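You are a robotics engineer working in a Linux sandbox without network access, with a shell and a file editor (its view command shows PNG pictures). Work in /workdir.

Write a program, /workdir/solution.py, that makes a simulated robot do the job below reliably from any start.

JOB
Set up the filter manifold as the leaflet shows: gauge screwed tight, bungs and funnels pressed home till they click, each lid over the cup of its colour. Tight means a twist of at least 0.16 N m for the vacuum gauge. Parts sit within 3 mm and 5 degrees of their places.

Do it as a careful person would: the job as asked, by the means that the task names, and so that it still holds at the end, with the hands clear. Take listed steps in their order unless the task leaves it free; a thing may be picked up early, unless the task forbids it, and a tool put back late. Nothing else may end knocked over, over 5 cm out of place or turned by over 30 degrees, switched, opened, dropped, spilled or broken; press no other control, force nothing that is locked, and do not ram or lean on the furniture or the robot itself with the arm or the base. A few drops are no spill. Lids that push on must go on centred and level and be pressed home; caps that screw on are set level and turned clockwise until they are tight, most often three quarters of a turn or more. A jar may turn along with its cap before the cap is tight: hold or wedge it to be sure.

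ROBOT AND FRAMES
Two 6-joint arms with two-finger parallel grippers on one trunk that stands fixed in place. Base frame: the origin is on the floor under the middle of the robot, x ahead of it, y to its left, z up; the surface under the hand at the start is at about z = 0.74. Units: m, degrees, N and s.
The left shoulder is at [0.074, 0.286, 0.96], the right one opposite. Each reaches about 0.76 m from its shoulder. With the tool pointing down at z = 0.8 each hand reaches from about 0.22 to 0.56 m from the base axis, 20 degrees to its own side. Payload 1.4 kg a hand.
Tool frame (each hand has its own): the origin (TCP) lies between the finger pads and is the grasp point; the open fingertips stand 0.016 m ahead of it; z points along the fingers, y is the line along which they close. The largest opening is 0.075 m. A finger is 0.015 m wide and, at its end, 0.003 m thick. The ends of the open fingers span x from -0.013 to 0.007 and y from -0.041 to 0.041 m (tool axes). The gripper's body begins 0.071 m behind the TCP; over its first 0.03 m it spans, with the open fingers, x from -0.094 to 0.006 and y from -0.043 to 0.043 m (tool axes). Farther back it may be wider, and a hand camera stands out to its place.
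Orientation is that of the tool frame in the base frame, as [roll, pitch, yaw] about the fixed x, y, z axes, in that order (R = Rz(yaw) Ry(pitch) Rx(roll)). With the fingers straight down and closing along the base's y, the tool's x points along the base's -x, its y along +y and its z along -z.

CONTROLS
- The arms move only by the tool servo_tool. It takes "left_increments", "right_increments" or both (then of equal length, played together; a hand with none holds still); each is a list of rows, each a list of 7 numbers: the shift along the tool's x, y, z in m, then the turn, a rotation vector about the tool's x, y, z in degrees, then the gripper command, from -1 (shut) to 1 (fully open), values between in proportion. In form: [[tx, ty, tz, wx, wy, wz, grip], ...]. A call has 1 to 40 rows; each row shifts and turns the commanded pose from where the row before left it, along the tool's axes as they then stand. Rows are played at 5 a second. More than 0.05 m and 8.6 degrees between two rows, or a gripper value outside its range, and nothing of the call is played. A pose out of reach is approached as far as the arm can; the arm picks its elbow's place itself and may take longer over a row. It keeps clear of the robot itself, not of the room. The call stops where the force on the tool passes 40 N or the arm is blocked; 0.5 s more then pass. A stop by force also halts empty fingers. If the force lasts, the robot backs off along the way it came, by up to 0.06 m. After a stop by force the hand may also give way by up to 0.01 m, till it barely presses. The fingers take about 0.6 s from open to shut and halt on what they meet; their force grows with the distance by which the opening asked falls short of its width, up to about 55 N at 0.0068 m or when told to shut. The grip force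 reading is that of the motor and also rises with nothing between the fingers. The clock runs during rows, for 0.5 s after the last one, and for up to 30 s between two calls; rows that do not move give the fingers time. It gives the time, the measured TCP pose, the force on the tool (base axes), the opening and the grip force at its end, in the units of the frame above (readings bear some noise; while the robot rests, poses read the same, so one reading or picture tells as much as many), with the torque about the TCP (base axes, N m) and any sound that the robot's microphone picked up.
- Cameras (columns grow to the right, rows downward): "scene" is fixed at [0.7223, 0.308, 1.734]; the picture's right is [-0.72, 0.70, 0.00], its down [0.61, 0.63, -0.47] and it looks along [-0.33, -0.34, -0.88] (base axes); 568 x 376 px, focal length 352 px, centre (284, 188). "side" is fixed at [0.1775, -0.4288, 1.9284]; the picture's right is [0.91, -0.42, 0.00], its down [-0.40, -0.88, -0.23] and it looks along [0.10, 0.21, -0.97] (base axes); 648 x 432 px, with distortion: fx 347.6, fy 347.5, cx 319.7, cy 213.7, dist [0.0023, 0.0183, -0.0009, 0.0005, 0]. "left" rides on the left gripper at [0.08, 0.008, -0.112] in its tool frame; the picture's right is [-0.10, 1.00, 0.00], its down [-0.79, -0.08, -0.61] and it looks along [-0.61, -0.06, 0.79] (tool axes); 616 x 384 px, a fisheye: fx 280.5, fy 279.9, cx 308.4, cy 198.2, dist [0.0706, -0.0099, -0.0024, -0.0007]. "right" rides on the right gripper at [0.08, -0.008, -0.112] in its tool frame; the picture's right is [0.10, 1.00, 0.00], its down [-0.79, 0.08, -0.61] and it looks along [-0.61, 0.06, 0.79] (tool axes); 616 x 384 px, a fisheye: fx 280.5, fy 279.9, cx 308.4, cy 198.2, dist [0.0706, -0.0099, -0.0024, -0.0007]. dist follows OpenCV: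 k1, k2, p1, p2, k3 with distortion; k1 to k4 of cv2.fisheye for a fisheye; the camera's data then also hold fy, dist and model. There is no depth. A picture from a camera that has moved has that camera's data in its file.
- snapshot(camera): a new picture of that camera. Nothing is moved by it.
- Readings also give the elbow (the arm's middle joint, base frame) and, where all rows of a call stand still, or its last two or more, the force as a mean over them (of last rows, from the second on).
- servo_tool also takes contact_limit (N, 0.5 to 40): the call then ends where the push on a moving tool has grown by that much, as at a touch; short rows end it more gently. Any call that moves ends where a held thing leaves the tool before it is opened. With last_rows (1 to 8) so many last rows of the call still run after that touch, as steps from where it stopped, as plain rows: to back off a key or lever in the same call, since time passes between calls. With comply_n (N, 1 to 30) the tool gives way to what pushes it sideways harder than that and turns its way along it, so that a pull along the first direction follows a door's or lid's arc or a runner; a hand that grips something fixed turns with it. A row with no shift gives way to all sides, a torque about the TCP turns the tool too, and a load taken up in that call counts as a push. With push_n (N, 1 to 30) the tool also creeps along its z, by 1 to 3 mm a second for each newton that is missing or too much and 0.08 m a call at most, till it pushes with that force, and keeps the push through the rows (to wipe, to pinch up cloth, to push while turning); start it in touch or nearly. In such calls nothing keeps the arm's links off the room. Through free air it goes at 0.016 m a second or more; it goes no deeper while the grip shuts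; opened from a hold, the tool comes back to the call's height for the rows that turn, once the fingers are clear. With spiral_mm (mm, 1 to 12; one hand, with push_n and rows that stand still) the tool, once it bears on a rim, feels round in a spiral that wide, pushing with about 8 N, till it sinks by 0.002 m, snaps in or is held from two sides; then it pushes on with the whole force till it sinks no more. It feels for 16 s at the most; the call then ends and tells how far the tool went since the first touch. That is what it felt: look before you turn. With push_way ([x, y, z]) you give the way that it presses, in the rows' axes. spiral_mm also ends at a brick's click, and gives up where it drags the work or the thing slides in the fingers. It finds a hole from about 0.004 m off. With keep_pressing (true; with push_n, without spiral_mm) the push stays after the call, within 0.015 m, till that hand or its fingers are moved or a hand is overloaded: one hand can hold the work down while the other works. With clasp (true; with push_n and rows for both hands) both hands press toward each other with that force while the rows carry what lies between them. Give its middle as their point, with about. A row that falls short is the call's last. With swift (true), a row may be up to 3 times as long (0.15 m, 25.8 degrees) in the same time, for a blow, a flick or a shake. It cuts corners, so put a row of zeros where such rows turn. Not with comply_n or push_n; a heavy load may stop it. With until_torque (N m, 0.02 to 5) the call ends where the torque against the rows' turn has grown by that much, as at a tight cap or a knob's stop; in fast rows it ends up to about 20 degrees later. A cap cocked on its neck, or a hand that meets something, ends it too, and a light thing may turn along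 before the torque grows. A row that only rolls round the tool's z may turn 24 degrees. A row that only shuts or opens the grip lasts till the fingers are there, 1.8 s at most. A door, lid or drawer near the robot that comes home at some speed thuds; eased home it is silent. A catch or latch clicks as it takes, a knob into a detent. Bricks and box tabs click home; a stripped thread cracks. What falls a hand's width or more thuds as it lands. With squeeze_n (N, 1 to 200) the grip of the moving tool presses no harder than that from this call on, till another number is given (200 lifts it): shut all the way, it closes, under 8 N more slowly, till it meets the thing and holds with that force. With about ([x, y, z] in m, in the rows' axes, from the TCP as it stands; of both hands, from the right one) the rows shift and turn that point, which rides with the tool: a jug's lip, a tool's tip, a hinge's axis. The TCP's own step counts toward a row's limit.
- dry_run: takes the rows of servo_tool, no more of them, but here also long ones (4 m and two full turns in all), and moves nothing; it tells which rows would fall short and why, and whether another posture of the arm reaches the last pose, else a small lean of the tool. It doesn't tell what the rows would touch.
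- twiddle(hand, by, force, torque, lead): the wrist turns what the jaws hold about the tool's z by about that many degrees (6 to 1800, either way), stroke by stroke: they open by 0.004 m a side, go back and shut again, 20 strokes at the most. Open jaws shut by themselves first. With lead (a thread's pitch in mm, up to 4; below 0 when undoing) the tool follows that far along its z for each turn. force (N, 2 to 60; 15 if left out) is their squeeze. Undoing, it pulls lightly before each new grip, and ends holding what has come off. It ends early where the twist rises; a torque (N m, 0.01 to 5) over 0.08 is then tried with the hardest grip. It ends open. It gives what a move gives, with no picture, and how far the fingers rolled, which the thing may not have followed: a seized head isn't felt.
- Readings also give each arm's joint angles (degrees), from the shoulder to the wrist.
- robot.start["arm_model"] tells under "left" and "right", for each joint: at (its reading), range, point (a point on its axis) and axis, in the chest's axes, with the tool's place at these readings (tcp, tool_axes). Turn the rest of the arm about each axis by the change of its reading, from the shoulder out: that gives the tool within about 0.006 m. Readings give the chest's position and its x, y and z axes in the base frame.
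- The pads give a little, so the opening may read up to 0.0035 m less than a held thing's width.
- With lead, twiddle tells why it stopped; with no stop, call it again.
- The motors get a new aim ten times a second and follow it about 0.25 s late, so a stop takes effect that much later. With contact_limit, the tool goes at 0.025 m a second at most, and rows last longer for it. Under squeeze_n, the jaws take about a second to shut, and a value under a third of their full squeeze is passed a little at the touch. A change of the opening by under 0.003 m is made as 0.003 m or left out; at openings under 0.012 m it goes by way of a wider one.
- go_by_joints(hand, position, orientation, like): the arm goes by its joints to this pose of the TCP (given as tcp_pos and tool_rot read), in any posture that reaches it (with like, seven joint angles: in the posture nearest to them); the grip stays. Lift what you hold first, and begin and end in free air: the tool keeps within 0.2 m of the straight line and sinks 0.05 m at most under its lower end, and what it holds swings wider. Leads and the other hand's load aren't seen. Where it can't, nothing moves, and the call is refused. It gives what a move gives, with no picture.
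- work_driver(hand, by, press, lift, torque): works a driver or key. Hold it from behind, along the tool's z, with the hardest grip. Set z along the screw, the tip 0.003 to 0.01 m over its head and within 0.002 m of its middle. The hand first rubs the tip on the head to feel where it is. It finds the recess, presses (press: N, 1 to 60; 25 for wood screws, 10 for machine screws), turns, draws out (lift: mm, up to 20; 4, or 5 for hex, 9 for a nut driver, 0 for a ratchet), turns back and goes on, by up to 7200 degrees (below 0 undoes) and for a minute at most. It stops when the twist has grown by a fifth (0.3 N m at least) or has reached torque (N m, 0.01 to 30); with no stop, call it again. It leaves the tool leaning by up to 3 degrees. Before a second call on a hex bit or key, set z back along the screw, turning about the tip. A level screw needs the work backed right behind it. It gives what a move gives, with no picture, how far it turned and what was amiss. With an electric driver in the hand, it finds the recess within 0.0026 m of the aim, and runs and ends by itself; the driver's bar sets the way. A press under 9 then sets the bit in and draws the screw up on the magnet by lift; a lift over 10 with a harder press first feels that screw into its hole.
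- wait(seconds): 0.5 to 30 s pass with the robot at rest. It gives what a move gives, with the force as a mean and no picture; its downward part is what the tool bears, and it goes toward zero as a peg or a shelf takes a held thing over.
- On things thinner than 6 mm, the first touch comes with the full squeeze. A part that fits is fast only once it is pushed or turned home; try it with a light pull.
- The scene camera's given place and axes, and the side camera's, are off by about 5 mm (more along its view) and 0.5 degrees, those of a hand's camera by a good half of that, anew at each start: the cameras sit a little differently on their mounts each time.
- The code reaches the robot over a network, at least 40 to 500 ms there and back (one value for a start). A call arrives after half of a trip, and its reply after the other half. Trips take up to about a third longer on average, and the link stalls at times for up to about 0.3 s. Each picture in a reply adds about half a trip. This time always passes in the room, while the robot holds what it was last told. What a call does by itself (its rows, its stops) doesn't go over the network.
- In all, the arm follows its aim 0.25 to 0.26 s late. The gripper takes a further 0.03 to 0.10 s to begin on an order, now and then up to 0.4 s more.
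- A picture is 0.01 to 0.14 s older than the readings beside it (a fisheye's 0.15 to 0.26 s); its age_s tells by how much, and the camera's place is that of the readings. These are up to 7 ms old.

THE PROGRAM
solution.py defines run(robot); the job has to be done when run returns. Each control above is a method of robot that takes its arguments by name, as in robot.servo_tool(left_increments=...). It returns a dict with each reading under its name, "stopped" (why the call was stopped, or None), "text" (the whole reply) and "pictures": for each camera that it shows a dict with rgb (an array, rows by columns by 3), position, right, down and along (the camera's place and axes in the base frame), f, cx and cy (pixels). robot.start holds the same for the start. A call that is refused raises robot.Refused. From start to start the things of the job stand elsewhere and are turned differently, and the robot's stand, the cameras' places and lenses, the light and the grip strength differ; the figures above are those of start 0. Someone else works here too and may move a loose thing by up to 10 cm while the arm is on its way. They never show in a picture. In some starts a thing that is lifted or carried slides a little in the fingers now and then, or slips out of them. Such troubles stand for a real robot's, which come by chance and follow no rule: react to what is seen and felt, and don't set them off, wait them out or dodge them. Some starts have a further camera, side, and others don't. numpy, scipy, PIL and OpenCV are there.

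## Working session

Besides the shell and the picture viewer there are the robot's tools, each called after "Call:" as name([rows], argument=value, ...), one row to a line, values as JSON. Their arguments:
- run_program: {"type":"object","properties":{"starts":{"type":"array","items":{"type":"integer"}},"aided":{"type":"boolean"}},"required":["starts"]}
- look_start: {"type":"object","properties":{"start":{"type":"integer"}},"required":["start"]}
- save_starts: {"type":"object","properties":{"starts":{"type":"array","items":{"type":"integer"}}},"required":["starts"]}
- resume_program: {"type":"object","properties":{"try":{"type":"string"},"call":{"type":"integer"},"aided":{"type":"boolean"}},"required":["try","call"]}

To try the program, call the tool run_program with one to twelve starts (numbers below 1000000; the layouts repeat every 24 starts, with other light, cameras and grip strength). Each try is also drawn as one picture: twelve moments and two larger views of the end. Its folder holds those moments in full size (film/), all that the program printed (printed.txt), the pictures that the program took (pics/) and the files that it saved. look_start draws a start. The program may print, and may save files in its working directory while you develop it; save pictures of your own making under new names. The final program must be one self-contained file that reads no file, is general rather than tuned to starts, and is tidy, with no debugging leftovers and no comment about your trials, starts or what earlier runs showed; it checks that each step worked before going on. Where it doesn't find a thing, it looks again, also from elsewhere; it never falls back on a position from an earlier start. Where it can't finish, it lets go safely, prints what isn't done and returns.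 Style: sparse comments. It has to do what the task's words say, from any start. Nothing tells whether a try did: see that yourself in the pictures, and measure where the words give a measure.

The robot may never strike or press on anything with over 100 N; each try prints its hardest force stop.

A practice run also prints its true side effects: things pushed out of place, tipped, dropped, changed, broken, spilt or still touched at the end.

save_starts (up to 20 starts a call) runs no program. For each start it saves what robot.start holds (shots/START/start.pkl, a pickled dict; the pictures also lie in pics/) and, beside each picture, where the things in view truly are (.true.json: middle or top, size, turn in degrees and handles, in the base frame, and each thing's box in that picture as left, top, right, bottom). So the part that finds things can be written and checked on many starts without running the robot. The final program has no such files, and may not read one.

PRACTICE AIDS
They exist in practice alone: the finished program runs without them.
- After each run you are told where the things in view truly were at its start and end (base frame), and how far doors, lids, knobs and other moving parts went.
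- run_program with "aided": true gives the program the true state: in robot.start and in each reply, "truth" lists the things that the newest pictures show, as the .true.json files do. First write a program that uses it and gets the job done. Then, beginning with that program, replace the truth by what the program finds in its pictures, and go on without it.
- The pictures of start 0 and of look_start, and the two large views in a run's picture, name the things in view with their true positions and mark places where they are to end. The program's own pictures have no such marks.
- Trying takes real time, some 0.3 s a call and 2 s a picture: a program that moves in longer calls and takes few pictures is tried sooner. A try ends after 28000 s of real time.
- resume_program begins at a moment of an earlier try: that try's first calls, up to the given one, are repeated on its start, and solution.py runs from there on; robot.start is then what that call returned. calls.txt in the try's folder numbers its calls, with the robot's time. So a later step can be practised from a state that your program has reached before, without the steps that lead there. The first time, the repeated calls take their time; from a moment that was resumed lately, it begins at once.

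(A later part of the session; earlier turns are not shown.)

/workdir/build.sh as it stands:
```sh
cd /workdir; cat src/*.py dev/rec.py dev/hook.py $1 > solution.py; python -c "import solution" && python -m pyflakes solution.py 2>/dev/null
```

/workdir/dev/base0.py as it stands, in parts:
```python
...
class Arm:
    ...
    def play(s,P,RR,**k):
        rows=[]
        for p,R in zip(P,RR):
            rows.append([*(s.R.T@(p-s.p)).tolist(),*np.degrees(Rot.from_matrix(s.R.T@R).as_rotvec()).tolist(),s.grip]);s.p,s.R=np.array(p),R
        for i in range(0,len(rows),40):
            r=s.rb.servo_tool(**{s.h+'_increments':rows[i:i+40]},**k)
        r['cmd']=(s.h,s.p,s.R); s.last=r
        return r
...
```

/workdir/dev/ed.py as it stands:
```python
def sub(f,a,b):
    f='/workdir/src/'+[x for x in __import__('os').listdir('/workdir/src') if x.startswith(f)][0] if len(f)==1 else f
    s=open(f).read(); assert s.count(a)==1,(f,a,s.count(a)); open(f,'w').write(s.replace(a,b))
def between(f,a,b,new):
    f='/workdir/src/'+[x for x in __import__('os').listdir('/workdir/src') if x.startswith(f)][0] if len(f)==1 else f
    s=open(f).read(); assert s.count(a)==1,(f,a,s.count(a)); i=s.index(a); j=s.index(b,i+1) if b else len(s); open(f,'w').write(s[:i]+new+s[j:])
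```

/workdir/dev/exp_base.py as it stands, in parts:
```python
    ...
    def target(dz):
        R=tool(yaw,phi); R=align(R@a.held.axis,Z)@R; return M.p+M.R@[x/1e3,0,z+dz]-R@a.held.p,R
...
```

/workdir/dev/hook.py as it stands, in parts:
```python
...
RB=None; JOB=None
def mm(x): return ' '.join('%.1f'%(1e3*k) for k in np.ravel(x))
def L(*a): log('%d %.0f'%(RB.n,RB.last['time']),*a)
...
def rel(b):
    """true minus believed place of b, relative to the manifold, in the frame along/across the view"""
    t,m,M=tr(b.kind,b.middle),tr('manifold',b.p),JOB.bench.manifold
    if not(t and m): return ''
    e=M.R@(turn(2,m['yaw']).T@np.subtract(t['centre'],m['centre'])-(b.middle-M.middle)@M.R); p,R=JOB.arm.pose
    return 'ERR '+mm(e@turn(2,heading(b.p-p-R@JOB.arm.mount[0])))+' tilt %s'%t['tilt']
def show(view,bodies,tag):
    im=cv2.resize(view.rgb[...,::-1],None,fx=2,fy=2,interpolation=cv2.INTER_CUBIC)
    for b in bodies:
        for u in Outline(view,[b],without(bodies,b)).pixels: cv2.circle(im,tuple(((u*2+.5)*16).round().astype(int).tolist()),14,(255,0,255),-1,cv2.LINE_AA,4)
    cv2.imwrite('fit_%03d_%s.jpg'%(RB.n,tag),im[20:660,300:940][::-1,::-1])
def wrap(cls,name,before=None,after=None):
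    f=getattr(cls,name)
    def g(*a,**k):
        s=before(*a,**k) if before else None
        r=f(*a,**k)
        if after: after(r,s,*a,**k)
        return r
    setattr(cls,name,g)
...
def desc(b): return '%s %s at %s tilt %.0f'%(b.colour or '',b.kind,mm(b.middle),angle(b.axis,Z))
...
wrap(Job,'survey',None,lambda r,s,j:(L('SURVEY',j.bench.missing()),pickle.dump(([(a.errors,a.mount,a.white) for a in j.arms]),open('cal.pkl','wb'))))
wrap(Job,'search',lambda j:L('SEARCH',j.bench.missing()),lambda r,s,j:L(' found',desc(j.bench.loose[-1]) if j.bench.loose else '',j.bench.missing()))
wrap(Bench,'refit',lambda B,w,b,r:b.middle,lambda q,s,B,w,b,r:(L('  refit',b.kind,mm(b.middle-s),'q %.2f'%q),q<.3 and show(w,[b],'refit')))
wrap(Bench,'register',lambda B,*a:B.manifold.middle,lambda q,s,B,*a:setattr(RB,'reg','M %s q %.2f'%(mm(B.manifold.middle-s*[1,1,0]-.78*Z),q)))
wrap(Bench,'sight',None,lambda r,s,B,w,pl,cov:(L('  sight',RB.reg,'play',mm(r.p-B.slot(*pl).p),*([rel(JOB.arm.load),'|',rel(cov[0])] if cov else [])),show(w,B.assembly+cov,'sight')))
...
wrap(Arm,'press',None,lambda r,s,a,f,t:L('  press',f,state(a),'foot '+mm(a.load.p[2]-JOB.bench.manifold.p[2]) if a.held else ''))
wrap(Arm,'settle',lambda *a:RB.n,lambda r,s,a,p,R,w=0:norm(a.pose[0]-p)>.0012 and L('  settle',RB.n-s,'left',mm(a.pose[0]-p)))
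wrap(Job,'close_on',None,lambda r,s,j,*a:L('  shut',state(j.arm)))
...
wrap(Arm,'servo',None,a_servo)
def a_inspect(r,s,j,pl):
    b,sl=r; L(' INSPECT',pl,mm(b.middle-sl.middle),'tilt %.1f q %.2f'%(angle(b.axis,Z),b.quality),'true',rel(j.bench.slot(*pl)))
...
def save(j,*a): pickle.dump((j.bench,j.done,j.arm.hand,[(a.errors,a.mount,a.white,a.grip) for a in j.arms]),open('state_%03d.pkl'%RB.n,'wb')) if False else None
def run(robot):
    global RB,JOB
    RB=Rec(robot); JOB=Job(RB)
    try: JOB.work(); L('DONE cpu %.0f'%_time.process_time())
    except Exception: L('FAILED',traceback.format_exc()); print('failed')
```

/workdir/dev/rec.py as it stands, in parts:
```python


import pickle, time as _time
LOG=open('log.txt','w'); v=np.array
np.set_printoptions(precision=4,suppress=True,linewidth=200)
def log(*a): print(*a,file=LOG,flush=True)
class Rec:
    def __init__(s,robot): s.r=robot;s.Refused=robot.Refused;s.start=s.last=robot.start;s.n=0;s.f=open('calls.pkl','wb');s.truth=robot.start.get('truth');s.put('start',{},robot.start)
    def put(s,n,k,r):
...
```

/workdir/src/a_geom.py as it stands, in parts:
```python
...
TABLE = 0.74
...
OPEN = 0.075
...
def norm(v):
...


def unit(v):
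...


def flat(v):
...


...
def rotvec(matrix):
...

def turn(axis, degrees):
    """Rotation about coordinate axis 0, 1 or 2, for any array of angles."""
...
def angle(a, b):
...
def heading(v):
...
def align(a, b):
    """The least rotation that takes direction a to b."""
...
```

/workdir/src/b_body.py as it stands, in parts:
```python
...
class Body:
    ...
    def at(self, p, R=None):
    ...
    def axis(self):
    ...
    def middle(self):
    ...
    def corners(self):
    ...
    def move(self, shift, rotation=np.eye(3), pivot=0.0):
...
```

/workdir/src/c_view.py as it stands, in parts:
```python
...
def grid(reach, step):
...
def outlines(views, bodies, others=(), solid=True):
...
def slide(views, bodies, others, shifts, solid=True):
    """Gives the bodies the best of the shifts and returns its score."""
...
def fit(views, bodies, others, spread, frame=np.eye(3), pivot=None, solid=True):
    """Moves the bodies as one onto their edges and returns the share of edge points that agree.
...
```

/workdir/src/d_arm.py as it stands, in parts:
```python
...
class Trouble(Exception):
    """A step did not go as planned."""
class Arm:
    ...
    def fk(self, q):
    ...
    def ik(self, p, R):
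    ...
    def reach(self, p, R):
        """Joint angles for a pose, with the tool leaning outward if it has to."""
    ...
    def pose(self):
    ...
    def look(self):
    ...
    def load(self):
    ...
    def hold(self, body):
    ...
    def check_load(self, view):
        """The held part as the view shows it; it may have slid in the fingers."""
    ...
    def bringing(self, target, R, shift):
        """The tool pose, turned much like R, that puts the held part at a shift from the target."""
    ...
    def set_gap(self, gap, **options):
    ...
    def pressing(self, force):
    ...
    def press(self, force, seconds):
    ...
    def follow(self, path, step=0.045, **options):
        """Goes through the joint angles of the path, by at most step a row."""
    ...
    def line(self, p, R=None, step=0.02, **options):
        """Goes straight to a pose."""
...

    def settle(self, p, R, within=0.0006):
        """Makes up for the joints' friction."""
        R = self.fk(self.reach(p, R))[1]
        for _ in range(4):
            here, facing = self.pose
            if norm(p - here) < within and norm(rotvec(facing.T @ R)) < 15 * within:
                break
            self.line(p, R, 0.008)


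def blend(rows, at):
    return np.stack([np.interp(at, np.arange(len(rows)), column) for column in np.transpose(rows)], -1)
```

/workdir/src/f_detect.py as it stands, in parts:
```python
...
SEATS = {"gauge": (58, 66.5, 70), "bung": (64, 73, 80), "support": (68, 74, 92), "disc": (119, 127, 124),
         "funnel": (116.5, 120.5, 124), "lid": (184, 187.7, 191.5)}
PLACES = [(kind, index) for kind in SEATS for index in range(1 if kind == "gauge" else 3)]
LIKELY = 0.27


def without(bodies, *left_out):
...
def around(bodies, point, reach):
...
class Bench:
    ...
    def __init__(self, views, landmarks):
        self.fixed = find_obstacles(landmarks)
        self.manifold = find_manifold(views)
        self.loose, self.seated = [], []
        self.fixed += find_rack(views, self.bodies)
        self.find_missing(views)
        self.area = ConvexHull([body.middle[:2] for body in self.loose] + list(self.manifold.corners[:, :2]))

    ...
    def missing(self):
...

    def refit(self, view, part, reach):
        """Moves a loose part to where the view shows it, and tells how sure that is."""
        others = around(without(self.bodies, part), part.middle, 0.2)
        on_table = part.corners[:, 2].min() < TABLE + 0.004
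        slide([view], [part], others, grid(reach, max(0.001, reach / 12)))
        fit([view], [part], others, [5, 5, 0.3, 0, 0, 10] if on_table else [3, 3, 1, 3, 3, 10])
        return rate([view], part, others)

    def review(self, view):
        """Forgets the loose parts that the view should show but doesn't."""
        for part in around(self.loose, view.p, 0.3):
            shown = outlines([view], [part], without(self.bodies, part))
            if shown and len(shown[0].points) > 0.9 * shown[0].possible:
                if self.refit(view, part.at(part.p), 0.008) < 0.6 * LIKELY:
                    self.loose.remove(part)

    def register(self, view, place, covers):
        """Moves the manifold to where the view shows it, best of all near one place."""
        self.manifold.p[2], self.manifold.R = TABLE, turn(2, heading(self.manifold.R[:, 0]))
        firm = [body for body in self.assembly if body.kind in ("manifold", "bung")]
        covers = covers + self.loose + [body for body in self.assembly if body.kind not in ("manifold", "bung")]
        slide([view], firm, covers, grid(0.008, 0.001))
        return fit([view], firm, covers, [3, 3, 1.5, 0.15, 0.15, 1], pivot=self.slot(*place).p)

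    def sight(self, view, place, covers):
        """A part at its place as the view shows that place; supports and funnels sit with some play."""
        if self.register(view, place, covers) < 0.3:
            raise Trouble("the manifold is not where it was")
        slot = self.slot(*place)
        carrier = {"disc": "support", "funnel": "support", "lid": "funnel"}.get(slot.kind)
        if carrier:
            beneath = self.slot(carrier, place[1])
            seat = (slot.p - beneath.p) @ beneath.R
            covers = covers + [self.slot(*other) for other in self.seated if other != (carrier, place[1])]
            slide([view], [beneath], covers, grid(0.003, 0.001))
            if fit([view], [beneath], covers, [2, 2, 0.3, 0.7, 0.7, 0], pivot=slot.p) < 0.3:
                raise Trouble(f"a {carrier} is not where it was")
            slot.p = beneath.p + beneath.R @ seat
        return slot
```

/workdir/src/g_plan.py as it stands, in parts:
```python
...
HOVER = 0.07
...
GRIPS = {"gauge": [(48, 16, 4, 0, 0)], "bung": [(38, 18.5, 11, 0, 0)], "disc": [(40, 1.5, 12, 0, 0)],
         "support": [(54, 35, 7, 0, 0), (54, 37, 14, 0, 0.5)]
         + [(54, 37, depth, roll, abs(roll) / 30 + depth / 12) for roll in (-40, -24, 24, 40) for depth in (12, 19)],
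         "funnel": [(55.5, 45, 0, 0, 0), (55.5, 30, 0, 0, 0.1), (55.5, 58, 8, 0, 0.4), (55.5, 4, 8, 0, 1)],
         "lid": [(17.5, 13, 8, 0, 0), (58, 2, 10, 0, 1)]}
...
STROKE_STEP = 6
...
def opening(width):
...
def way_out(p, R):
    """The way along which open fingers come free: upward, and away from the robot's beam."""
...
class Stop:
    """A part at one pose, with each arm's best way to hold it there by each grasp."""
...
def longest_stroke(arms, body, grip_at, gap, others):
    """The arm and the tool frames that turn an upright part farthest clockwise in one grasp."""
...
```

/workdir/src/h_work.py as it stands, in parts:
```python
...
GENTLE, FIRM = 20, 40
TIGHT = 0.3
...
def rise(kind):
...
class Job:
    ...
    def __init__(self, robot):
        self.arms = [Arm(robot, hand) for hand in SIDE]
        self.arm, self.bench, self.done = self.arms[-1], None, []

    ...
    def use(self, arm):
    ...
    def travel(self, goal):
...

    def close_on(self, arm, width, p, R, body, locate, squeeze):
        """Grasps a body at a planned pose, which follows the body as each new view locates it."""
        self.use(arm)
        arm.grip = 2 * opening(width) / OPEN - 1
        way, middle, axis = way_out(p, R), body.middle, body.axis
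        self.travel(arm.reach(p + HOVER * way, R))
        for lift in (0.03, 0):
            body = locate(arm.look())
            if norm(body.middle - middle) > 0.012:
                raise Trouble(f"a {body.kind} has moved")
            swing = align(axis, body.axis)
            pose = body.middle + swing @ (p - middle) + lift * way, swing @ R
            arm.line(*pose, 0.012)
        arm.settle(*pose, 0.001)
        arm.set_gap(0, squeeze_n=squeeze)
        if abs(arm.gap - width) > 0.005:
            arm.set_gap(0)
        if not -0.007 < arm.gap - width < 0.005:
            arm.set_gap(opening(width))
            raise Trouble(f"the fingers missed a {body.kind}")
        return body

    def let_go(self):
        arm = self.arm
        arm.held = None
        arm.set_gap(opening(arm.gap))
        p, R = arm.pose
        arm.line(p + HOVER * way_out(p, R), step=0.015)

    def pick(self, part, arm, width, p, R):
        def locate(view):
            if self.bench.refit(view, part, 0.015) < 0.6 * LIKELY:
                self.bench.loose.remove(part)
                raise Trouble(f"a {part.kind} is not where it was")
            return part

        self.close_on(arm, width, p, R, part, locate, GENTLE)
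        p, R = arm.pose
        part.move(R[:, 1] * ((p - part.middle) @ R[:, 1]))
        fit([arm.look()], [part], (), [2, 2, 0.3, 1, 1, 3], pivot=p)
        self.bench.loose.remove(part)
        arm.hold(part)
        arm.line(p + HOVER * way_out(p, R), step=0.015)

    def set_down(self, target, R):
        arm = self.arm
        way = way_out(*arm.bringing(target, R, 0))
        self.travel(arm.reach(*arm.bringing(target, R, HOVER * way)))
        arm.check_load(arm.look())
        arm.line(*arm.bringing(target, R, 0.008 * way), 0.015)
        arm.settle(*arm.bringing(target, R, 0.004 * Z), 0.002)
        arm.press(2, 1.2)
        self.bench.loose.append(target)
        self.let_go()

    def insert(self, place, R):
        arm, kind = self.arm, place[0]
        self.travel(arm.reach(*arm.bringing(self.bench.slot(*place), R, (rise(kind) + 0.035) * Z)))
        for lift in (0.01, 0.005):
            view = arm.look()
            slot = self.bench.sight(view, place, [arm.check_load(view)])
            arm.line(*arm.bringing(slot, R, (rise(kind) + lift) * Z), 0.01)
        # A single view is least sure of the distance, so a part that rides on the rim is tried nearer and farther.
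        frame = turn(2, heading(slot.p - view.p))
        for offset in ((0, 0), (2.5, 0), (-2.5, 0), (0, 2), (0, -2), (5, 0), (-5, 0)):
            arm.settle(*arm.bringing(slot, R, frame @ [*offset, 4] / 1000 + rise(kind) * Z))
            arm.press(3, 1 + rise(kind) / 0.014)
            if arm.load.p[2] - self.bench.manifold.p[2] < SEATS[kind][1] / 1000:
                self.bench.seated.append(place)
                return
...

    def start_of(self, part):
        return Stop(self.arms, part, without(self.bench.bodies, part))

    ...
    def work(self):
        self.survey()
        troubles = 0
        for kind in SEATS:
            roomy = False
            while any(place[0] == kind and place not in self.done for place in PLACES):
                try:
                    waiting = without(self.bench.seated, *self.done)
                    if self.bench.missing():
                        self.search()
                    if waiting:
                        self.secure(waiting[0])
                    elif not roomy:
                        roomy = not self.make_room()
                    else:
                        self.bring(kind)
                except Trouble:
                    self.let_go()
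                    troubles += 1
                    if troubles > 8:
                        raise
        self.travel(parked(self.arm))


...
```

Call:
run_program(starts=[3], aided=true)

```text
start 3: the program ran to its end; ended at 191 s after 146 calls; force stops 0; side effects: none; picture: runs/019_start3/film.png
truly, at the start (base frame, m): vacuum manifold middle [0.494, -0.078, 0.78], turned -83.0 degrees; filter support middle [0.374, -0.483, 0.768], turned 133.0 degrees; porous disc middle [0.359, -0.386, 0.745], turned 37.0 degrees; red funnel lid middle [0.295, 0.289, 0.754], turned -18.0 degrees; filter support middle [0.696, -0.381, 0.768], turned -100.0 degrees; porous disc middle [0.616, -0.258, 0.745], turned -19.0 degrees; green funnel lid middle [0.361, -0.062, 0.754], turned 92.0 degrees; filter support middle [0.623, -0.292, 0.768], turned 154.0 degrees; porous disc middle [0.646, -0.61, 0.745], turned 139.0 degrees; blue funnel lid middle [0.663, 0.242, 0.754], turned 4.0 degrees; rubber bung middle [0.421, 0.263, 0.754], turned -53.0 degrees; filter funnel middle [0.572, 0.304, 0.768], turned 15.0 degrees; rubber bung middle [0.437, 0.192, 0.754], turned 56.0 degrees; filter funnel middle [0.547, 0.193, 0.777], turned -87.0 degrees; rubber bung middle [0.276, 0.017, 0.754], turned 175.0 degrees; filter funnel middle [0.337, 0.145, 0.768], turned -79.0 degrees
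truly, at the end (base frame, m): vacuum manifold middle [0.494, -0.078, 0.78], turned -83.0 degrees; filter support middle [0.374, -0.483, 0.768], turned 133.0 degrees; porous disc middle [0.359, -0.386, 0.745], turned 37.0 degrees; red funnel lid middle [0.295, 0.289, 0.754], turned -18.0 degrees; filter support middle [0.696, -0.381, 0.768], turned -100.0 degrees; porous disc middle [0.616, -0.258, 0.745], turned -19.0 degrees; green funnel lid middle [0.361, -0.062, 0.754], turned 92.0 degrees; filter support middle [0.623, -0.292, 0.768], turned 154.0 degrees; porous disc middle [0.646, -0.61, 0.745], turned 139.0 degrees; blue funnel lid middle [0.663, 0.242, 0.754], turned 4.0 degrees; rubber bung middle [0.421, 0.263, 0.754], turned -53.0 degrees; filter funnel middle [0.572, 0.304, 0.768], turned 15.0 degrees; rubber bung middle [0.437, 0.192, 0.754], turned 56.0 degrees; filter funnel middle [0.547, 0.193, 0.777], turned -87.0 degrees; rubber bung middle [0.276, 0.017, 0.754], turned 175.0 degrees; filter funnel middle [0.337, 0.145, 0.768], turned -79.0 degrees
```

```bash
cd /workdir && cat runs/019_start3/log.txt
```

```text
zero | (0.6 0.1 0.7) (0.6 0.1 0.8) (0.6 0.1 0.7) (0.6 0.1 0.7) | (0.5 0.5 0.4) (0.4 0.5 -0.5) (0.4 0.5 -0.5) (0.4 0.5 -0.5) | (1.5 0.6 0.4) (1.5 0.6 0.5) (1.5 0.6 0.5) (1.5 0.6 0.5)
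zero | (0.8 0.6 0.7) (0.7 0.7 -0.8) (0.7 0.7 -0.8) (0.7 0.7 -0.8) | (0.8 0.3 0.5) (0.8 0.3 0.6) (0.8 0.3 0.6) (0.8 0.3 0.6) | (0.5 0.1 -0.8) (0.5 0.1 -0.7) (0.5 0.1 -0.7) (0.5 0.1 -0.7)
wait | (0.8 0.5 0.1) (0.5 0.5 -0.8) (0.5 0.5 -0.8) (0.5 0.5 -0.8) | (1.0 0.7 0.1) (0.6 0.9 -0.7) (0.6 0.9 -0.7) (0.6 0.9 -0.7) | (1.1 0.5 0.6) (1.1 0.4 0.7) (1.1 0.4 0.7) (1.1 0.4 0.7)
wait | (1.2 1.0 0.4) (1.2 1.0 0.4) (1.2 1.0 0.4) (1.2 1.0 0.4) | (0.7 1.0 0.7) (0.7 1.0 0.7) (0.7 1.0 0.7) (0.7 1.0 0.7) | (0.6 0.4 1.0) (0.6 0.4 1.1) (0.6 0.4 1.1) (0.6 0.4 1.1)
slow | (1.1 0.6 -0.1) | (1.4 0.5 0.6) | (1.0 1.1 0.7)
slow | (0.8 0.8 -0.2) | (0.2 0.7 -0.7) | (0.2 0.7 0.2)
slow | (1.1 0.7 0.7) | (0.3 0.7 -0.4) | (0.6 0.4 -0.6)
slow | (1.0 0.7 -0.1) | (0.6 1.5 0.2) | (1.0 0.5 1.0)
tiny | (1.0 0.6 -0.0) (1.0 0.5 -0.1) (1.0 0.5 -0.1) (1.0 0.5 -0.1) | (0.9 0.8 0.6) (0.9 0.8 0.6) (0.9 0.8 0.6) (0.9 0.8 0.6) | (1.0 0.5 0.8) (0.6 0.7 -0.5) (0.6 0.7 -0.5) (0.6 0.7 -0.5)
tiny | (0.8 0.4 0.2) (0.8 0.4 0.2) (0.8 0.4 0.2) (0.8 0.4 0.2) | (1.3 0.8 0.8) (0.8 0.4 -0.0) (0.8 0.4 -0.0) (0.7 0.5 -0.3) | (0.9 0.2 -0.0) (0.8 0.4 0.1) (1.1 0.7 -0.2) (1.1 0.7 -0.2)
shake | (1.1 1.5 -0.0) (2.0 1.2 -0.9) (1.4 1.2 -1.2) (1.1 1.1 -1.4) | (1.6 0.9 0.2) (0.9 0.8 -0.7) (1.1 1.2 -1.1) (2.0 1.1 -1.3) | (1.3 1.2 -0.1) (1.6 1.1 -1.3) (1.8 1.5 -1.1) (1.1 0.9 -1.9)
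shake | (1.4 0.8 0.6) (1.5 1.2 -1.2) (1.8 0.7 -1.0) (2.2 1.2 -0.7) | (1.2 1.2 0.6) (1.4 0.6 -1.2) (0.9 0.6 -2.2) (0.9 0.9 -2.1) | (1.2 0.4 1.0) (0.9 0.9 -1.1) (1.2 0.4 -1.5) (1.7 1.4 -1.3)
```

```bash
cd /workdir && python - <<'EOF'
exec(open('dev/ed.py').read())
between('d','    def settle(','def blend(','''    def settle(self, p, R, within=0.0008):
        """Goes to a pose, then makes up for the joints' friction, which makes small moves overshoot."""
        R = self.fk(self.reach(p, R))[1]
        for _ in range(7):
            here, facing = self.pose
            if norm((p - here) * [1, 1, 0.6]) < within and norm(rotvec(facing.T @ R)) < 20 * within:
                break
            self.line(p - unit(p - here) * min(0.35 * norm(p - here), 0.001), R, 0.01)

    def lower(self, force, floor):
        """Lets the load sink until it bears on something or its middle is below the floor."""
        height = np.inf
        while floor < self.load.middle[2] < height - 0.002:
            height = self.load.middle[2]
            self.press(force, 0.8)


''')
between('f','    def refit(self',None,'''    def refit(self, view, part, reach):
        """A loose part as the view shows it."""
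        others, seen = around(without(self.bodies, part), part.middle, 0.2), part.at(part.p)
        on_table = part.corners[:, 2].min() < TABLE + 0.004
        slide([view], [seen], others, grid(reach, max(0.001, reach / 12)))
        seen.quality = fit([view], [seen], others, [5, 5, 0.4, 0, 0, 10] if on_table else [3, 3, 1, 3, 3, 10])
        return seen

    def review(self, view):
        """Forgets the loose parts that the view should show but doesn't."""
        for part in around(self.loose, view.p, 0.3):
            shown = outlines([view], [part], without(self.bodies, part))
            if shown and len(shown[0].points) > 0.9 * shown[0].possible:
                if self.refit(view, part, 0.008).quality < AGREEING:
                    self.loose.remove(part)

    def register(self, view, place, covers):
        """Moves the manifold to where the view shows it, best of all near one place."""
        self.manifold.p[2], self.manifold.R = TABLE, turn(2, heading(self.manifold.R[:, 0]))
        fast = [other for other in self.done if other[0] in ("gauge", "bung")]
        firm, pivot = [self.manifold] + [self.slot(*other) for other in fast], self.slot(*place).p
        covers = covers + self.loose + [self.slot(*other) for other in without(self.seated, *fast)]
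        depths = np.outer([-0.005, 0, 0.005], unit(pivot - view.p))
        slide([view], firm, covers, np.reshape(grid(0.008, 0.001) + depths[:, None], (-1, 3)))
        return fit([view], firm, covers, [3, 3, 1.5, 0.15, 0.15, 1], pivot=pivot)

    def sight(self, view, place, covers):
        """A part at its place as the view shows that place; supports and funnels sit with some play."""
        if self.register(view, place, covers) < AGREEING:
            raise Trouble("the manifold is not where it was")
        slot = self.slot(*place)
        carrier = {"disc": "support", "funnel": "support", "lid": "funnel"}.get(slot.kind)
        if carrier:
            beneath = self.slot(carrier, place[1])
            seat = (slot.p - beneath.p) @ beneath.R
            covers = covers + [self.slot(*other) for other in self.seated if other != (carrier, place[1])]
            slide([view], [beneath], covers, grid(0.003, 0.001))
            if fit([view], [beneath], covers, [2, 2, 0.3, 0.7, 0.7, 0], pivot=slot.p) > AGREEING:
                slot.p = beneath.p + beneath.R @ seat
        return slot

    def neighbours(self, place):
        return self.fixed + self.loose + [self.manifold] + [self.slot(*other) for other in without(self.seated, place)]

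    def inspect(self, view, place):
        """A seated part as the view shows it, and the part at its place."""
        slot, others = self.sight(view, place, []), self.neighbours(place)
        part = slot.at(slot.p)
        slide([view], [part], others, grid(0.005, 0.001))
        part.quality = fit([view], [part], others, [2, 2, 2, 5, 5, 0])
        return part, slot
''')
sub('f','self.loose, self.seated = [], []','self.loose, self.seated, self.done = [], [], []')
sub('f','LIKELY = 0.27\n','LIKELY, AGREEING = 0.27, 0.33\n')
between('h','    def close_on(','    def let_go','''    def close_on(self, arm, width, p, R, body, locate, squeeze):
        """Grasps a body at a planned pose, which follows the body as each new view locates it."""
        self.use(arm)
        arm.grip = 2 * opening(width) / OPEN - 1
        way = way_out(p, R)
        self.travel(arm.reach(p + HOVER * way, R))
        for lift, within in ((0.025, 0.003), (0, 0.001)):
            seen = locate(arm.look())
            if norm(seen.middle - body.middle) > 0.012:
                raise Trouble(f"a {body.kind} has moved")
            swing = align(flat(body.axis), flat(seen.axis)) if abs(body.axis[2]) < 0.9 else np.eye(3)
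            arm.settle(seen.middle + swing @ (p - body.middle) + lift * way, swing @ R, within)
        seen = locate(arm.look())
        arm.set_gap(0, squeeze_n=squeeze)
        if abs(arm.gap - width) > 0.005:
            arm.set_gap(0)
        if not -0.008 < arm.gap - width < 0.005:
            arm.set_gap(opening(width))
            raise Trouble(f"the fingers missed a {body.kind}")
        return seen

''')
between('h','    def pick(','    def start_of','''    def pick(self, part, arm, width, p, R):
        def locate(view):
            seen = self.bench.refit(view, part, 0.015)
            if seen.quality < AGREEING:
                self.bench.loose.remove(part)
                raise Trouble(f"a {part.kind} is not where it was")
            part.p, part.R = seen.p, seen.R
            return seen

        seen = self.close_on(arm, width, p, R, part.at(part.p), locate, SOFT if part.kind == "bung" else GENTLE)
        p, R = arm.pose
        seen.move(R[:, 1] * ((p - seen.middle) @ R[:, 1]))
        fit([arm.look()], [seen], (), [2, 2, 0, 1, 1, 3], pivot=p)
        self.bench.loose.remove(part)
        arm.hold(seen)
        arm.line(p + HOVER * way_out(p, R), step=0.015)

    def set_down(self, target, R):
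        arm = self.arm
        way = way_out(*arm.bringing(target, R, 0))
        self.travel(arm.reach(*arm.bringing(target, R, HOVER * way)))
        arm.check_load(arm.look())
        arm.settle(*arm.bringing(target, R, 0.005 * way), 0.002)
        arm.lower(2.5, target.middle[2] - 0.003)
        self.bench.loose.append(target)
        self.let_go()

    def insert(self, place, R):
        arm, kind = self.arm, place[0]
        self.travel(arm.reach(*arm.bringing(self.bench.slot(*place), R, (rise(kind) + 0.035) * Z)))
        for lift in (0.012, 0.006):
            view = arm.look()
            slot = self.bench.sight(view, place, [arm.check_load(view)])
            arm.line(*arm.bringing(slot, R, (rise(kind) + lift) * Z), 0.01)
        # A single view is least sure of the distance, so a part that rides on the rim is tried nearer and farther.
        frame = turn(2, heading(slot.p - view.p))
        for offset in ((0, 0), (2.5, 0), (-2.5, 0), (0, 2), (0, -2), (5, 0), (-5, 0)):
            arm.settle(*arm.bringing(slot, R, frame @ [*offset, 4] / 1000 + rise(kind) * Z))
            arm.lower(7 if kind == "bung" else 3.5, slot.middle[2])
            if arm.load.p[2] - self.bench.manifold.p[2] < SEATS[kind][1] / 1000:
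                self.bench.seated.append(place)
                return
        raise Trouble(f"a {kind} would not go in")

    def click(self):
        self.arm.set_gap(0, squeeze_n=FIRM)
        for force in (10, 18, 25, 30):
            if "snap" not in self.arm.heard:
                self.arm.press(force, 1.2)
        return "snap" in self.arm.heard

    def carry(self, start, stop, place=None):
        choice = np.argmin(start.costs + stop.costs)
        R = stop.hold(choice)[3]
        self.pick(start.body, *start.hold(choice))
        self.arm.heard = ""
        try:
            if not place:
                return self.set_down(stop.body, R)
            self.insert(place, R)
        except Trouble:
            self.arm.set_gap(0)
            if self.arm.held and self.arm.gap > 0.008:
                self.arm.line(self.arm.pose[0] + 0.03 * Z)
                self.set_down(start.body, start.hold(choice)[3])
            raise
        if angle(R[:, 2], -Z) < {"bung": 33, "funnel": 25}.get(place[0], -1) and self.click():
            self.bench.done.append(place)
        self.let_go()

    def press_home(self, place):
        slot = self.bench.slot(*place)
        stop = Stop(self.arms, slot, self.bench.neighbours(place), 0.003)
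        self.close_on(*stop.hold(stop.costs.argmin()), slot, lambda view: self.bench.inspect(view, place)[0], GENTLE)
        self.arm.heard = ""
        clicked = self.click()
        self.let_go()
        return clicked

    def screw(self, place):
        gauge = self.bench.slot(*place)
        width, grip_at = GRIPS["gauge"][0][0] / 1000, 0.031 * Z
        arm, frames = longest_stroke(self.arms, gauge, grip_at, opening(width), self.bench.neighbours(place))
        p = grip_at + self.close_on(arm, width, gauge.p + grip_at, frames[0], gauge,
                                    lambda view: self.bench.sight(view, place, []), FIRM).p
        stroke, stops = arm.ik(p + 0 * frames[:, 0], frames)[0], 0
        for _ in range(int(2600 / (STROKE_STEP * len(frames))) + 2):
            stops = stops + 1 if arm.follow(stroke[1:], until_torque=TIGHT, **arm.pressing(3)) else 0
            if stops == 2:
                break
            arm.set_gap(opening(width))
            arm.follow(stroke[norm(stroke - arm.joints).argmin()::-1])
            arm.settle(p, frames[0], 0.0012)
            arm.set_gap(0)
        self.let_go()
        return stops == 2

    def secure(self, place):
        kind = place[0]
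        if kind == "gauge" and not self.screw(place):
            raise Trouble("the gauge did not come tight")
        if kind in ("bung", "funnel") and not self.press_home(place):
            raise Trouble(f"a {kind} did not click")
        self.bench.inspect(self.arm.look(), place)
        self.bench.done.append(place)

''')
sub('h','self.arm, self.bench, self.done = self.arms[-1], None, []','self.arm, self.bench = self.arms[-1], None')
sub('h','place not in self.done for','place not in self.bench.done for')
sub('h','*self.done)','*self.bench.done)')
f='dev/hook.py'
between(f,"wrap(Bench,'refit'","wrap(Bench,'register'",'''wrap(Bench,'refit',None,lambda r,s,B,w,b,reach:((reach>.01 or r.quality<.45) and L('  refit',b.kind,mm(r.middle-b.middle),'q %.2f'%r.quality),r.quality<.4 and show(w,[r],'refit')))
''')
between(f,"def a_inspect","def run(",'''def a_inspect(r,s,B,w,pl):
    b,sl=r; L(' INSPECT',pl,mm((b.middle-sl.middle)@turn(2,heading(b.p-w.p))),'tilt %.1f q %.2f'%(angle(b.axis,Z),b.quality),'true',rel(B.slot(*pl))); show(w,[b],'inspect')
wrap(Bench,'inspect',None,a_inspect)
import sys
LOOKS_F=open('looks.pkl','wb')
def a_look(w,s,a):
    B=JOB.bench; d=lambda b:b and (b.kind,b.p.copy(),b.R.copy(),b.colour)
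    pickle.dump(dict(n=RB.n,by=sys._getframe(2).f_code.co_name,hand=a.hand,pose=a.pose,gap=a.gap,held=d(a.held),manifold=d(B.manifold),loose=[d(b) for b in B.loose],seated=list(B.seated),done=list(B.done),task=getattr(RB,'__dict__').get('task')),LOOKS_F); LOOKS_F.flush()
wrap(Arm,'look',None,a_look)
wrap(Job,'carry',lambda j,a,b,place=None:setattr(RB,'task',(RB.n,a.body.kind,a.body.middle,place)))
wrap(Job,'secure',lambda j,place:setattr(RB,'task',(RB.n,place[0],None,place)))
wrap(Job,'survey',None,lambda r,s,j:pickle.dump(([(b.kind,b.p,b.R,b.shape.__dict__) for b in j.bench.fixed],j.bench.area),open('fixed.pkl','wb')))
''')
sub(f,"lambda j:L('SEARCH',j.bench.missing()),lambda r,s,j:L(' found',desc(j.bench.loose[-1]) if j.bench.loose else '',j.bench.missing())","lambda j:(L('SEARCH',j.bench.missing()),list(j.bench.loose))[1],lambda r,s,j:L(' found',*[desc(b) for b in without(j.bench.loose,*s)],j.bench.missing())")
sub(f,"lambda r,s,a,p,R,w=0:norm(a.pose[0]-p)>.0012","lambda r,s,a,p,R,w=.0008:norm((a.pose[0]-p)*[1,1,.6])>w")
EOF
sh build.sh; cat > dev/ev.sh <<'EOF'
for r in "$@"; do echo "== $r"; grep -h "TROUBLE\|SEARCH\|found\|REACH\|HEARD\|DONE\|FAILED\|Error" /workdir/runs/$r/log.txt | sed 's/ p [-0-9. ]* F \[.*gap/ gap/' | cut -c1-150 | head -${N:-14}; done
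EOF
```

```text
(no output)
```

Call:
run_program(starts=[3,16,8,13], aided=true)

```text
start 3: the program ran to its end; ended at 250 s after 125 calls; force stops 0; side effects: none; picture: runs/020_start3/film.png
truly, at the start (base frame, m): vacuum manifold middle [0.494, -0.078, 0.78], turned -83.0 degrees; filter support middle [0.374, -0.483, 0.768], turned 133.0 degrees; porous disc middle [0.359, -0.386, 0.745], turned 37.0 degrees; red funnel lid middle [0.295, 0.289, 0.754], turned -18.0 degrees; filter support middle [0.696, -0.381, 0.768], turned -100.0 degrees; porous disc middle [0.616, -0.258, 0.745], turned -19.0 degrees; green funnel lid middle [0.361, -0.062, 0.754], turned 92.0 degrees; filter support middle [0.623, -0.292, 0.768], turned 154.0 degrees; porous disc middle [0.646, -0.61, 0.745], turned 139.0 degrees; blue funnel lid middle [0.663, 0.242, 0.754], turned 4.0 degrees; rubber bung middle [0.421, 0.263, 0.754], turned -53.0 degrees; filter funnel middle [0.572, 0.304, 0.768], turned 15.0 degrees; rubber bung middle [0.437, 0.192, 0.754], turned 56.0 degrees; filter funnel middle [0.547, 0.193, 0.777], turned -87.0 degrees; rubber bung middle [0.276, 0.017, 0.754], turned 175.0 degrees; filter funnel middle [0.337, 0.145, 0.768], turned -79.0 degrees
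truly, at the end (base frame, m): vacuum manifold middle [0.494, -0.078, 0.78], turned -83.0 degrees; filter support middle [0.374, -0.483, 0.768], turned 133.0 degrees; porous disc middle [0.359, -0.386, 0.745], turned 37.0 degrees; red funnel lid middle [0.295, 0.289, 0.754], turned -18.0 degrees; filter support middle [0.696, -0.381, 0.768], turned -100.0 degrees; porous disc middle [0.616, -0.258, 0.745], turned -19.0 degrees; green funnel lid middle [0.361, -0.062, 0.754], turned 92.0 degrees; filter support middle [0.623, -0.292, 0.768], turned 154.0 degrees; porous disc middle [0.646, -0.61, 0.745], turned 139.0 degrees; blue funnel lid middle [0.663, 0.242, 0.754], turned 4.0 degrees; rubber bung middle [0.421, 0.263, 0.754], turned -53.0 degrees; filter funnel middle [0.572, 0.304, 0.768], turned 15.0 degrees; rubber bung middle [0.437, 0.192, 0.754], turned 56.0 degrees; filter funnel middle [0.547, 0.193, 0.777], turned -87.0 degrees; rubber bung middle [0.276, 0.017, 0.754], turned 175.0 degrees; filter funnel middle [0.337, 0.145, 0.768], turned -79.0 degrees
failed

start 16: the program ran to its end; ended at 247 s after 121 calls; force stops 0; side effects: none; picture: runs/020_start16/film.png
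truly, at the start (base frame, m): vacuum manifold middle [0.459, -0.245, 0.78], turned -90.0 degrees; filter support middle [0.314, -0.351, 0.768], turned -35.0 degrees; porous disc middle [0.579, -0.412, 0.745], turned -137.0 degrees; red funnel lid middle [0.248, -0.138, 0.754], turned 115.0 degrees; filter support middle [0.409, -0.742, 0.768], turned 143.0 degrees; porous disc middle [0.598, -0.209, 0.745], turned -46.0 degrees; green funnel lid middle [0.564, 0.01, 0.754], turned 122.0 degrees; filter support middle [0.615, -0.574, 0.768], turned 52.0 degrees; porous disc middle [0.367, -0.445, 0.745], turned 0.0 degrees; blue funnel lid middle [0.467, 0.11, 0.754], turned -114.0 degrees; rubber bung middle [0.354, 0.058, 0.754], turned 107.0 degrees; filter funnel middle [0.436, 0.001, 0.768], turned 66.0 degrees; rubber bung middle [0.584, 0.128, 0.754], turned 40.0 degrees; filter funnel middle [0.256, 0.056, 0.768], turned -164.0 degrees; rubber bung middle [0.264, 0.157, 0.754], turned 159.0 degrees; filter funnel middle [0.494, 0.212, 0.768], turned -116.0 degrees
truly, at the end (base frame, m): vacuum manifold middle [0.458, -0.245, 0.78], turned -91.0 degrees; filter support middle [0.314, -0.351, 0.768], turned -35.0 degrees; porous disc middle [0.579, -0.412, 0.745], turned -137.0 degrees; red funnel lid middle [0.248, -0.138, 0.754], turned 115.0 degrees; filter support middle [0.409, -0.742, 0.768], turned 143.0 degrees; porous disc middle [0.598, -0.209, 0.745], turned -46.0 degrees; green funnel lid middle [0.564, 0.01, 0.754], turned 122.0 degrees; filter support middle [0.615, -0.574, 0.768], turned 52.0 degrees; porous disc middle [0.367, -0.445, 0.745], turned 0.0 degrees; blue funnel lid middle [0.467, 0.11, 0.754], turned -114.0 degrees; rubber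 bung middle [0.354, 0.058, 0.754], turned 107.0 degrees; filter funnel middle [0.436, 0.001, 0.768], turned 66.0 degrees; rubber bung middle [0.584, 0.128, 0.754], turned 40.0 degrees; filter funnel middle [0.256, 0.056, 0.768], turned -164.0 degrees; rubber bung middle [0.264, 0.157, 0.754], turned 159.0 degrees; filter funnel middle [0.494, 0.212, 0.768], turned -116.0 degrees
failed

start 8: the program ran to its end; ended at 243 s after 118 calls; force stops 0; side effects: none; picture: runs/020_start8/film.png
truly, at the start (base frame, m): vacuum manifold middle [0.426, -0.149, 0.78], turned -87.0 degrees; filter support middle [0.55, -0.053, 0.768], turned -83.0 degrees; porous disc middle [0.379, -0.388, 0.745], turned 33.0 degrees; red funnel lid middle [0.26, 0.246, 0.754], turned 102.0 degrees; filter support middle [0.633, -0.568, 0.768], turned 173.0 degrees; porous disc middle [0.322, -0.563, 0.745], turned 146.0 degrees; green funnel lid middle [0.696, 0.183, 0.754], turned -78.0 degrees; filter support middle [0.54, -0.386, 0.768], turned 73.0 degrees; porous disc middle [0.309, -0.429, 0.745], turned -64.0 degrees; blue funnel lid middle [0.442, 0.267, 0.754], turned 170.0 degrees; rubber bung middle [0.255, -0.092, 0.754], turned 45.0 degrees; filter funnel middle [0.258, -0.2, 0.768], turned -117.0 degrees; rubber bung middle [0.355, 0.197, 0.754], turned -107.0 degrees; filter funnel middle [0.541, 0.13, 0.768], turned 91.0 degrees; rubber bung middle [0.376, 0.353, 0.754], turned -161.0 degrees; filter funnel middle [0.538, 0.321, 0.768], turned 169.0 degrees
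truly, at the end (base frame, m): vacuum manifold middle [0.426, -0.149, 0.78], turned -88.0 degrees; filter support middle [0.55, -0.053, 0.768], turned -83.0 degrees; porous disc middle [0.379, -0.388, 0.745], turned 33.0 degrees; red funnel lid middle [0.26, 0.246, 0.754], turned 102.0 degrees; filter support middle [0.633, -0.568, 0.768], turned 173.0 degrees; porous disc middle [0.322, -0.563, 0.745], turned 146.0 degrees; green funnel lid middle [0.696, 0.183, 0.754], turned -78.0 degrees; filter support middle [0.54, -0.386, 0.768], turned 73.0 degrees; porous disc middle [0.309, -0.429, 0.745], turned -64.0 degrees; blue funnel lid middle [0.442, 0.267, 0.754], turned 170.0 degrees; rubber bung middle [0.255, -0.092, 0.754], turned 45.0 degrees; filter funnel middle [0.258, -0.2, 0.768], turned -117.0 degrees; rubber bung middle [0.355, 0.197, 0.754], turned -107.0 degrees; filter funnel middle [0.541, 0.13, 0.768], turned 91.0 degrees; rubber bung middle [0.376, 0.353, 0.754], turned -161.0 degrees; filter funnel middle [0.538, 0.321, 0.768], turned 169.0 degrees
failed

start 13: the program ran to its end; ended at 290 s after 181 calls; force stops 0; side effects: none; picture: runs/020_start13/film.png
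truly, at the start (base frame, m): vacuum manifold middle [0.438, -0.282, 0.78], turned -87.0 degrees; filter support middle [0.305, -0.773, 0.768], turned -43.0 degrees; porous disc middle [0.564, -0.417, 0.745], turned 44.0 degrees; red funnel lid middle [0.685, 0.068, 0.754], turned 138.0 degrees; filter support middle [0.508, -0.797, 0.768], turned -46.0 degrees; porous disc middle [0.313, -0.426, 0.745], turned -94.0 degrees; green funnel lid middle [0.257, -0.205, 0.754], turned -134.0 degrees; filter support middle [0.367, -0.559, 0.768], turned -71.0 degrees; porous disc middle [0.426, -0.695, 0.745], turned 10.0 degrees; blue funnel lid middle [0.253, 0.056, 0.754], turned 33.0 degrees; rubber bung middle [0.359, 0.087, 0.754], turned -44.0 degrees; filter funnel middle [0.283, -0.053, 0.768], turned -175.0 degrees; rubber bung middle [0.487, 0.101, 0.754], turned -25.0 degrees; filter funnel middle [0.566, -0.042, 0.768], turned -30.0 degrees; rubber bung middle [0.434, -0.027, 0.754], turned 102.0 degrees; filter funnel middle [0.287, 0.166, 0.768], turned 169.0 degrees
truly, at the end (base frame, m): vacuum manifold middle [0.438, -0.282, 0.78], turned -87.0 degrees; filter support middle [0.305, -0.773, 0.768], turned -43.0 degrees; porous disc middle [0.564, -0.417, 0.745], turned 44.0 degrees; red funnel lid middle [0.685, 0.068, 0.754], turned 138.0 degrees; filter support middle [0.508, -0.797, 0.768], turned -46.0 degrees; porous disc middle [0.313, -0.426, 0.745], turned -94.0 degrees; green funnel lid middle [0.257, -0.205, 0.754], turned -134.0 degrees; filter support middle [0.367, -0.559, 0.768], turned -71.0 degrees; porous disc middle [0.426, -0.695, 0.745], turned 10.0 degrees; blue funnel lid middle [0.253, 0.056, 0.754], turned 33.0 degrees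; rubber bung middle [0.359, 0.087, 0.754], turned -44.0 degrees; filter funnel middle [0.283, -0.053, 0.768], turned -175.0 degrees; rubber bung middle [0.487, 0.101, 0.754], turned -25.0 degrees; filter funnel middle [0.566, -0.042, 0.768], turned -30.0 degrees; rubber bung middle [0.434, -0.027, 0.754], turned 102.0 degrees; filter funnel middle [0.287, 0.166, 0.768], turned 169.0 degrees
failed
```

```bash
cd /workdir/runs && sh ../dev/ev.sh 020*
```

```text
== 020_start13
79 143 TROUBLE the fingers missed a gauge gap 61.6 
95 165 TROUBLE the fingers missed a gauge gap 61.9 
106 181 TROUBLE the fingers missed a gauge gap 61.6 
117 197 TROUBLE the fingers missed a gauge gap 62.6 
129 215 TROUBLE the fingers missed a gauge gap 61.6 
140 231 TROUBLE the fingers missed a gauge gap 61.9 
153 249 TROUBLE the fingers missed a gauge gap 62.3 
166 268 TROUBLE the fingers missed a gauge gap 61.6 
179 286 TROUBLE the fingers missed a gauge gap 61.9 
181 290 FAILED Traceback (most recent call last):
    try: JOB.work(); L('DONE cpu %.0f'%_time.process_time())
== 020_start16
121 246 FAILED Traceback (most recent call last):
    try: JOB.work(); L('DONE cpu %.0f'%_time.process_time())
NameError: name 'SOFT' is not defined
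== 020_start3
125 250 FAILED Traceback (most recent call last):
    try: JOB.work(); L('DONE cpu %.0f'%_time.process_time())
NameError: name 'SOFT' is not defined
== 020_start8
118 243 FAILED Traceback (most recent call last):
    try: JOB.work(); L('DONE cpu %.0f'%_time.process_time())
NameError: name 'SOFT' is not defined
```

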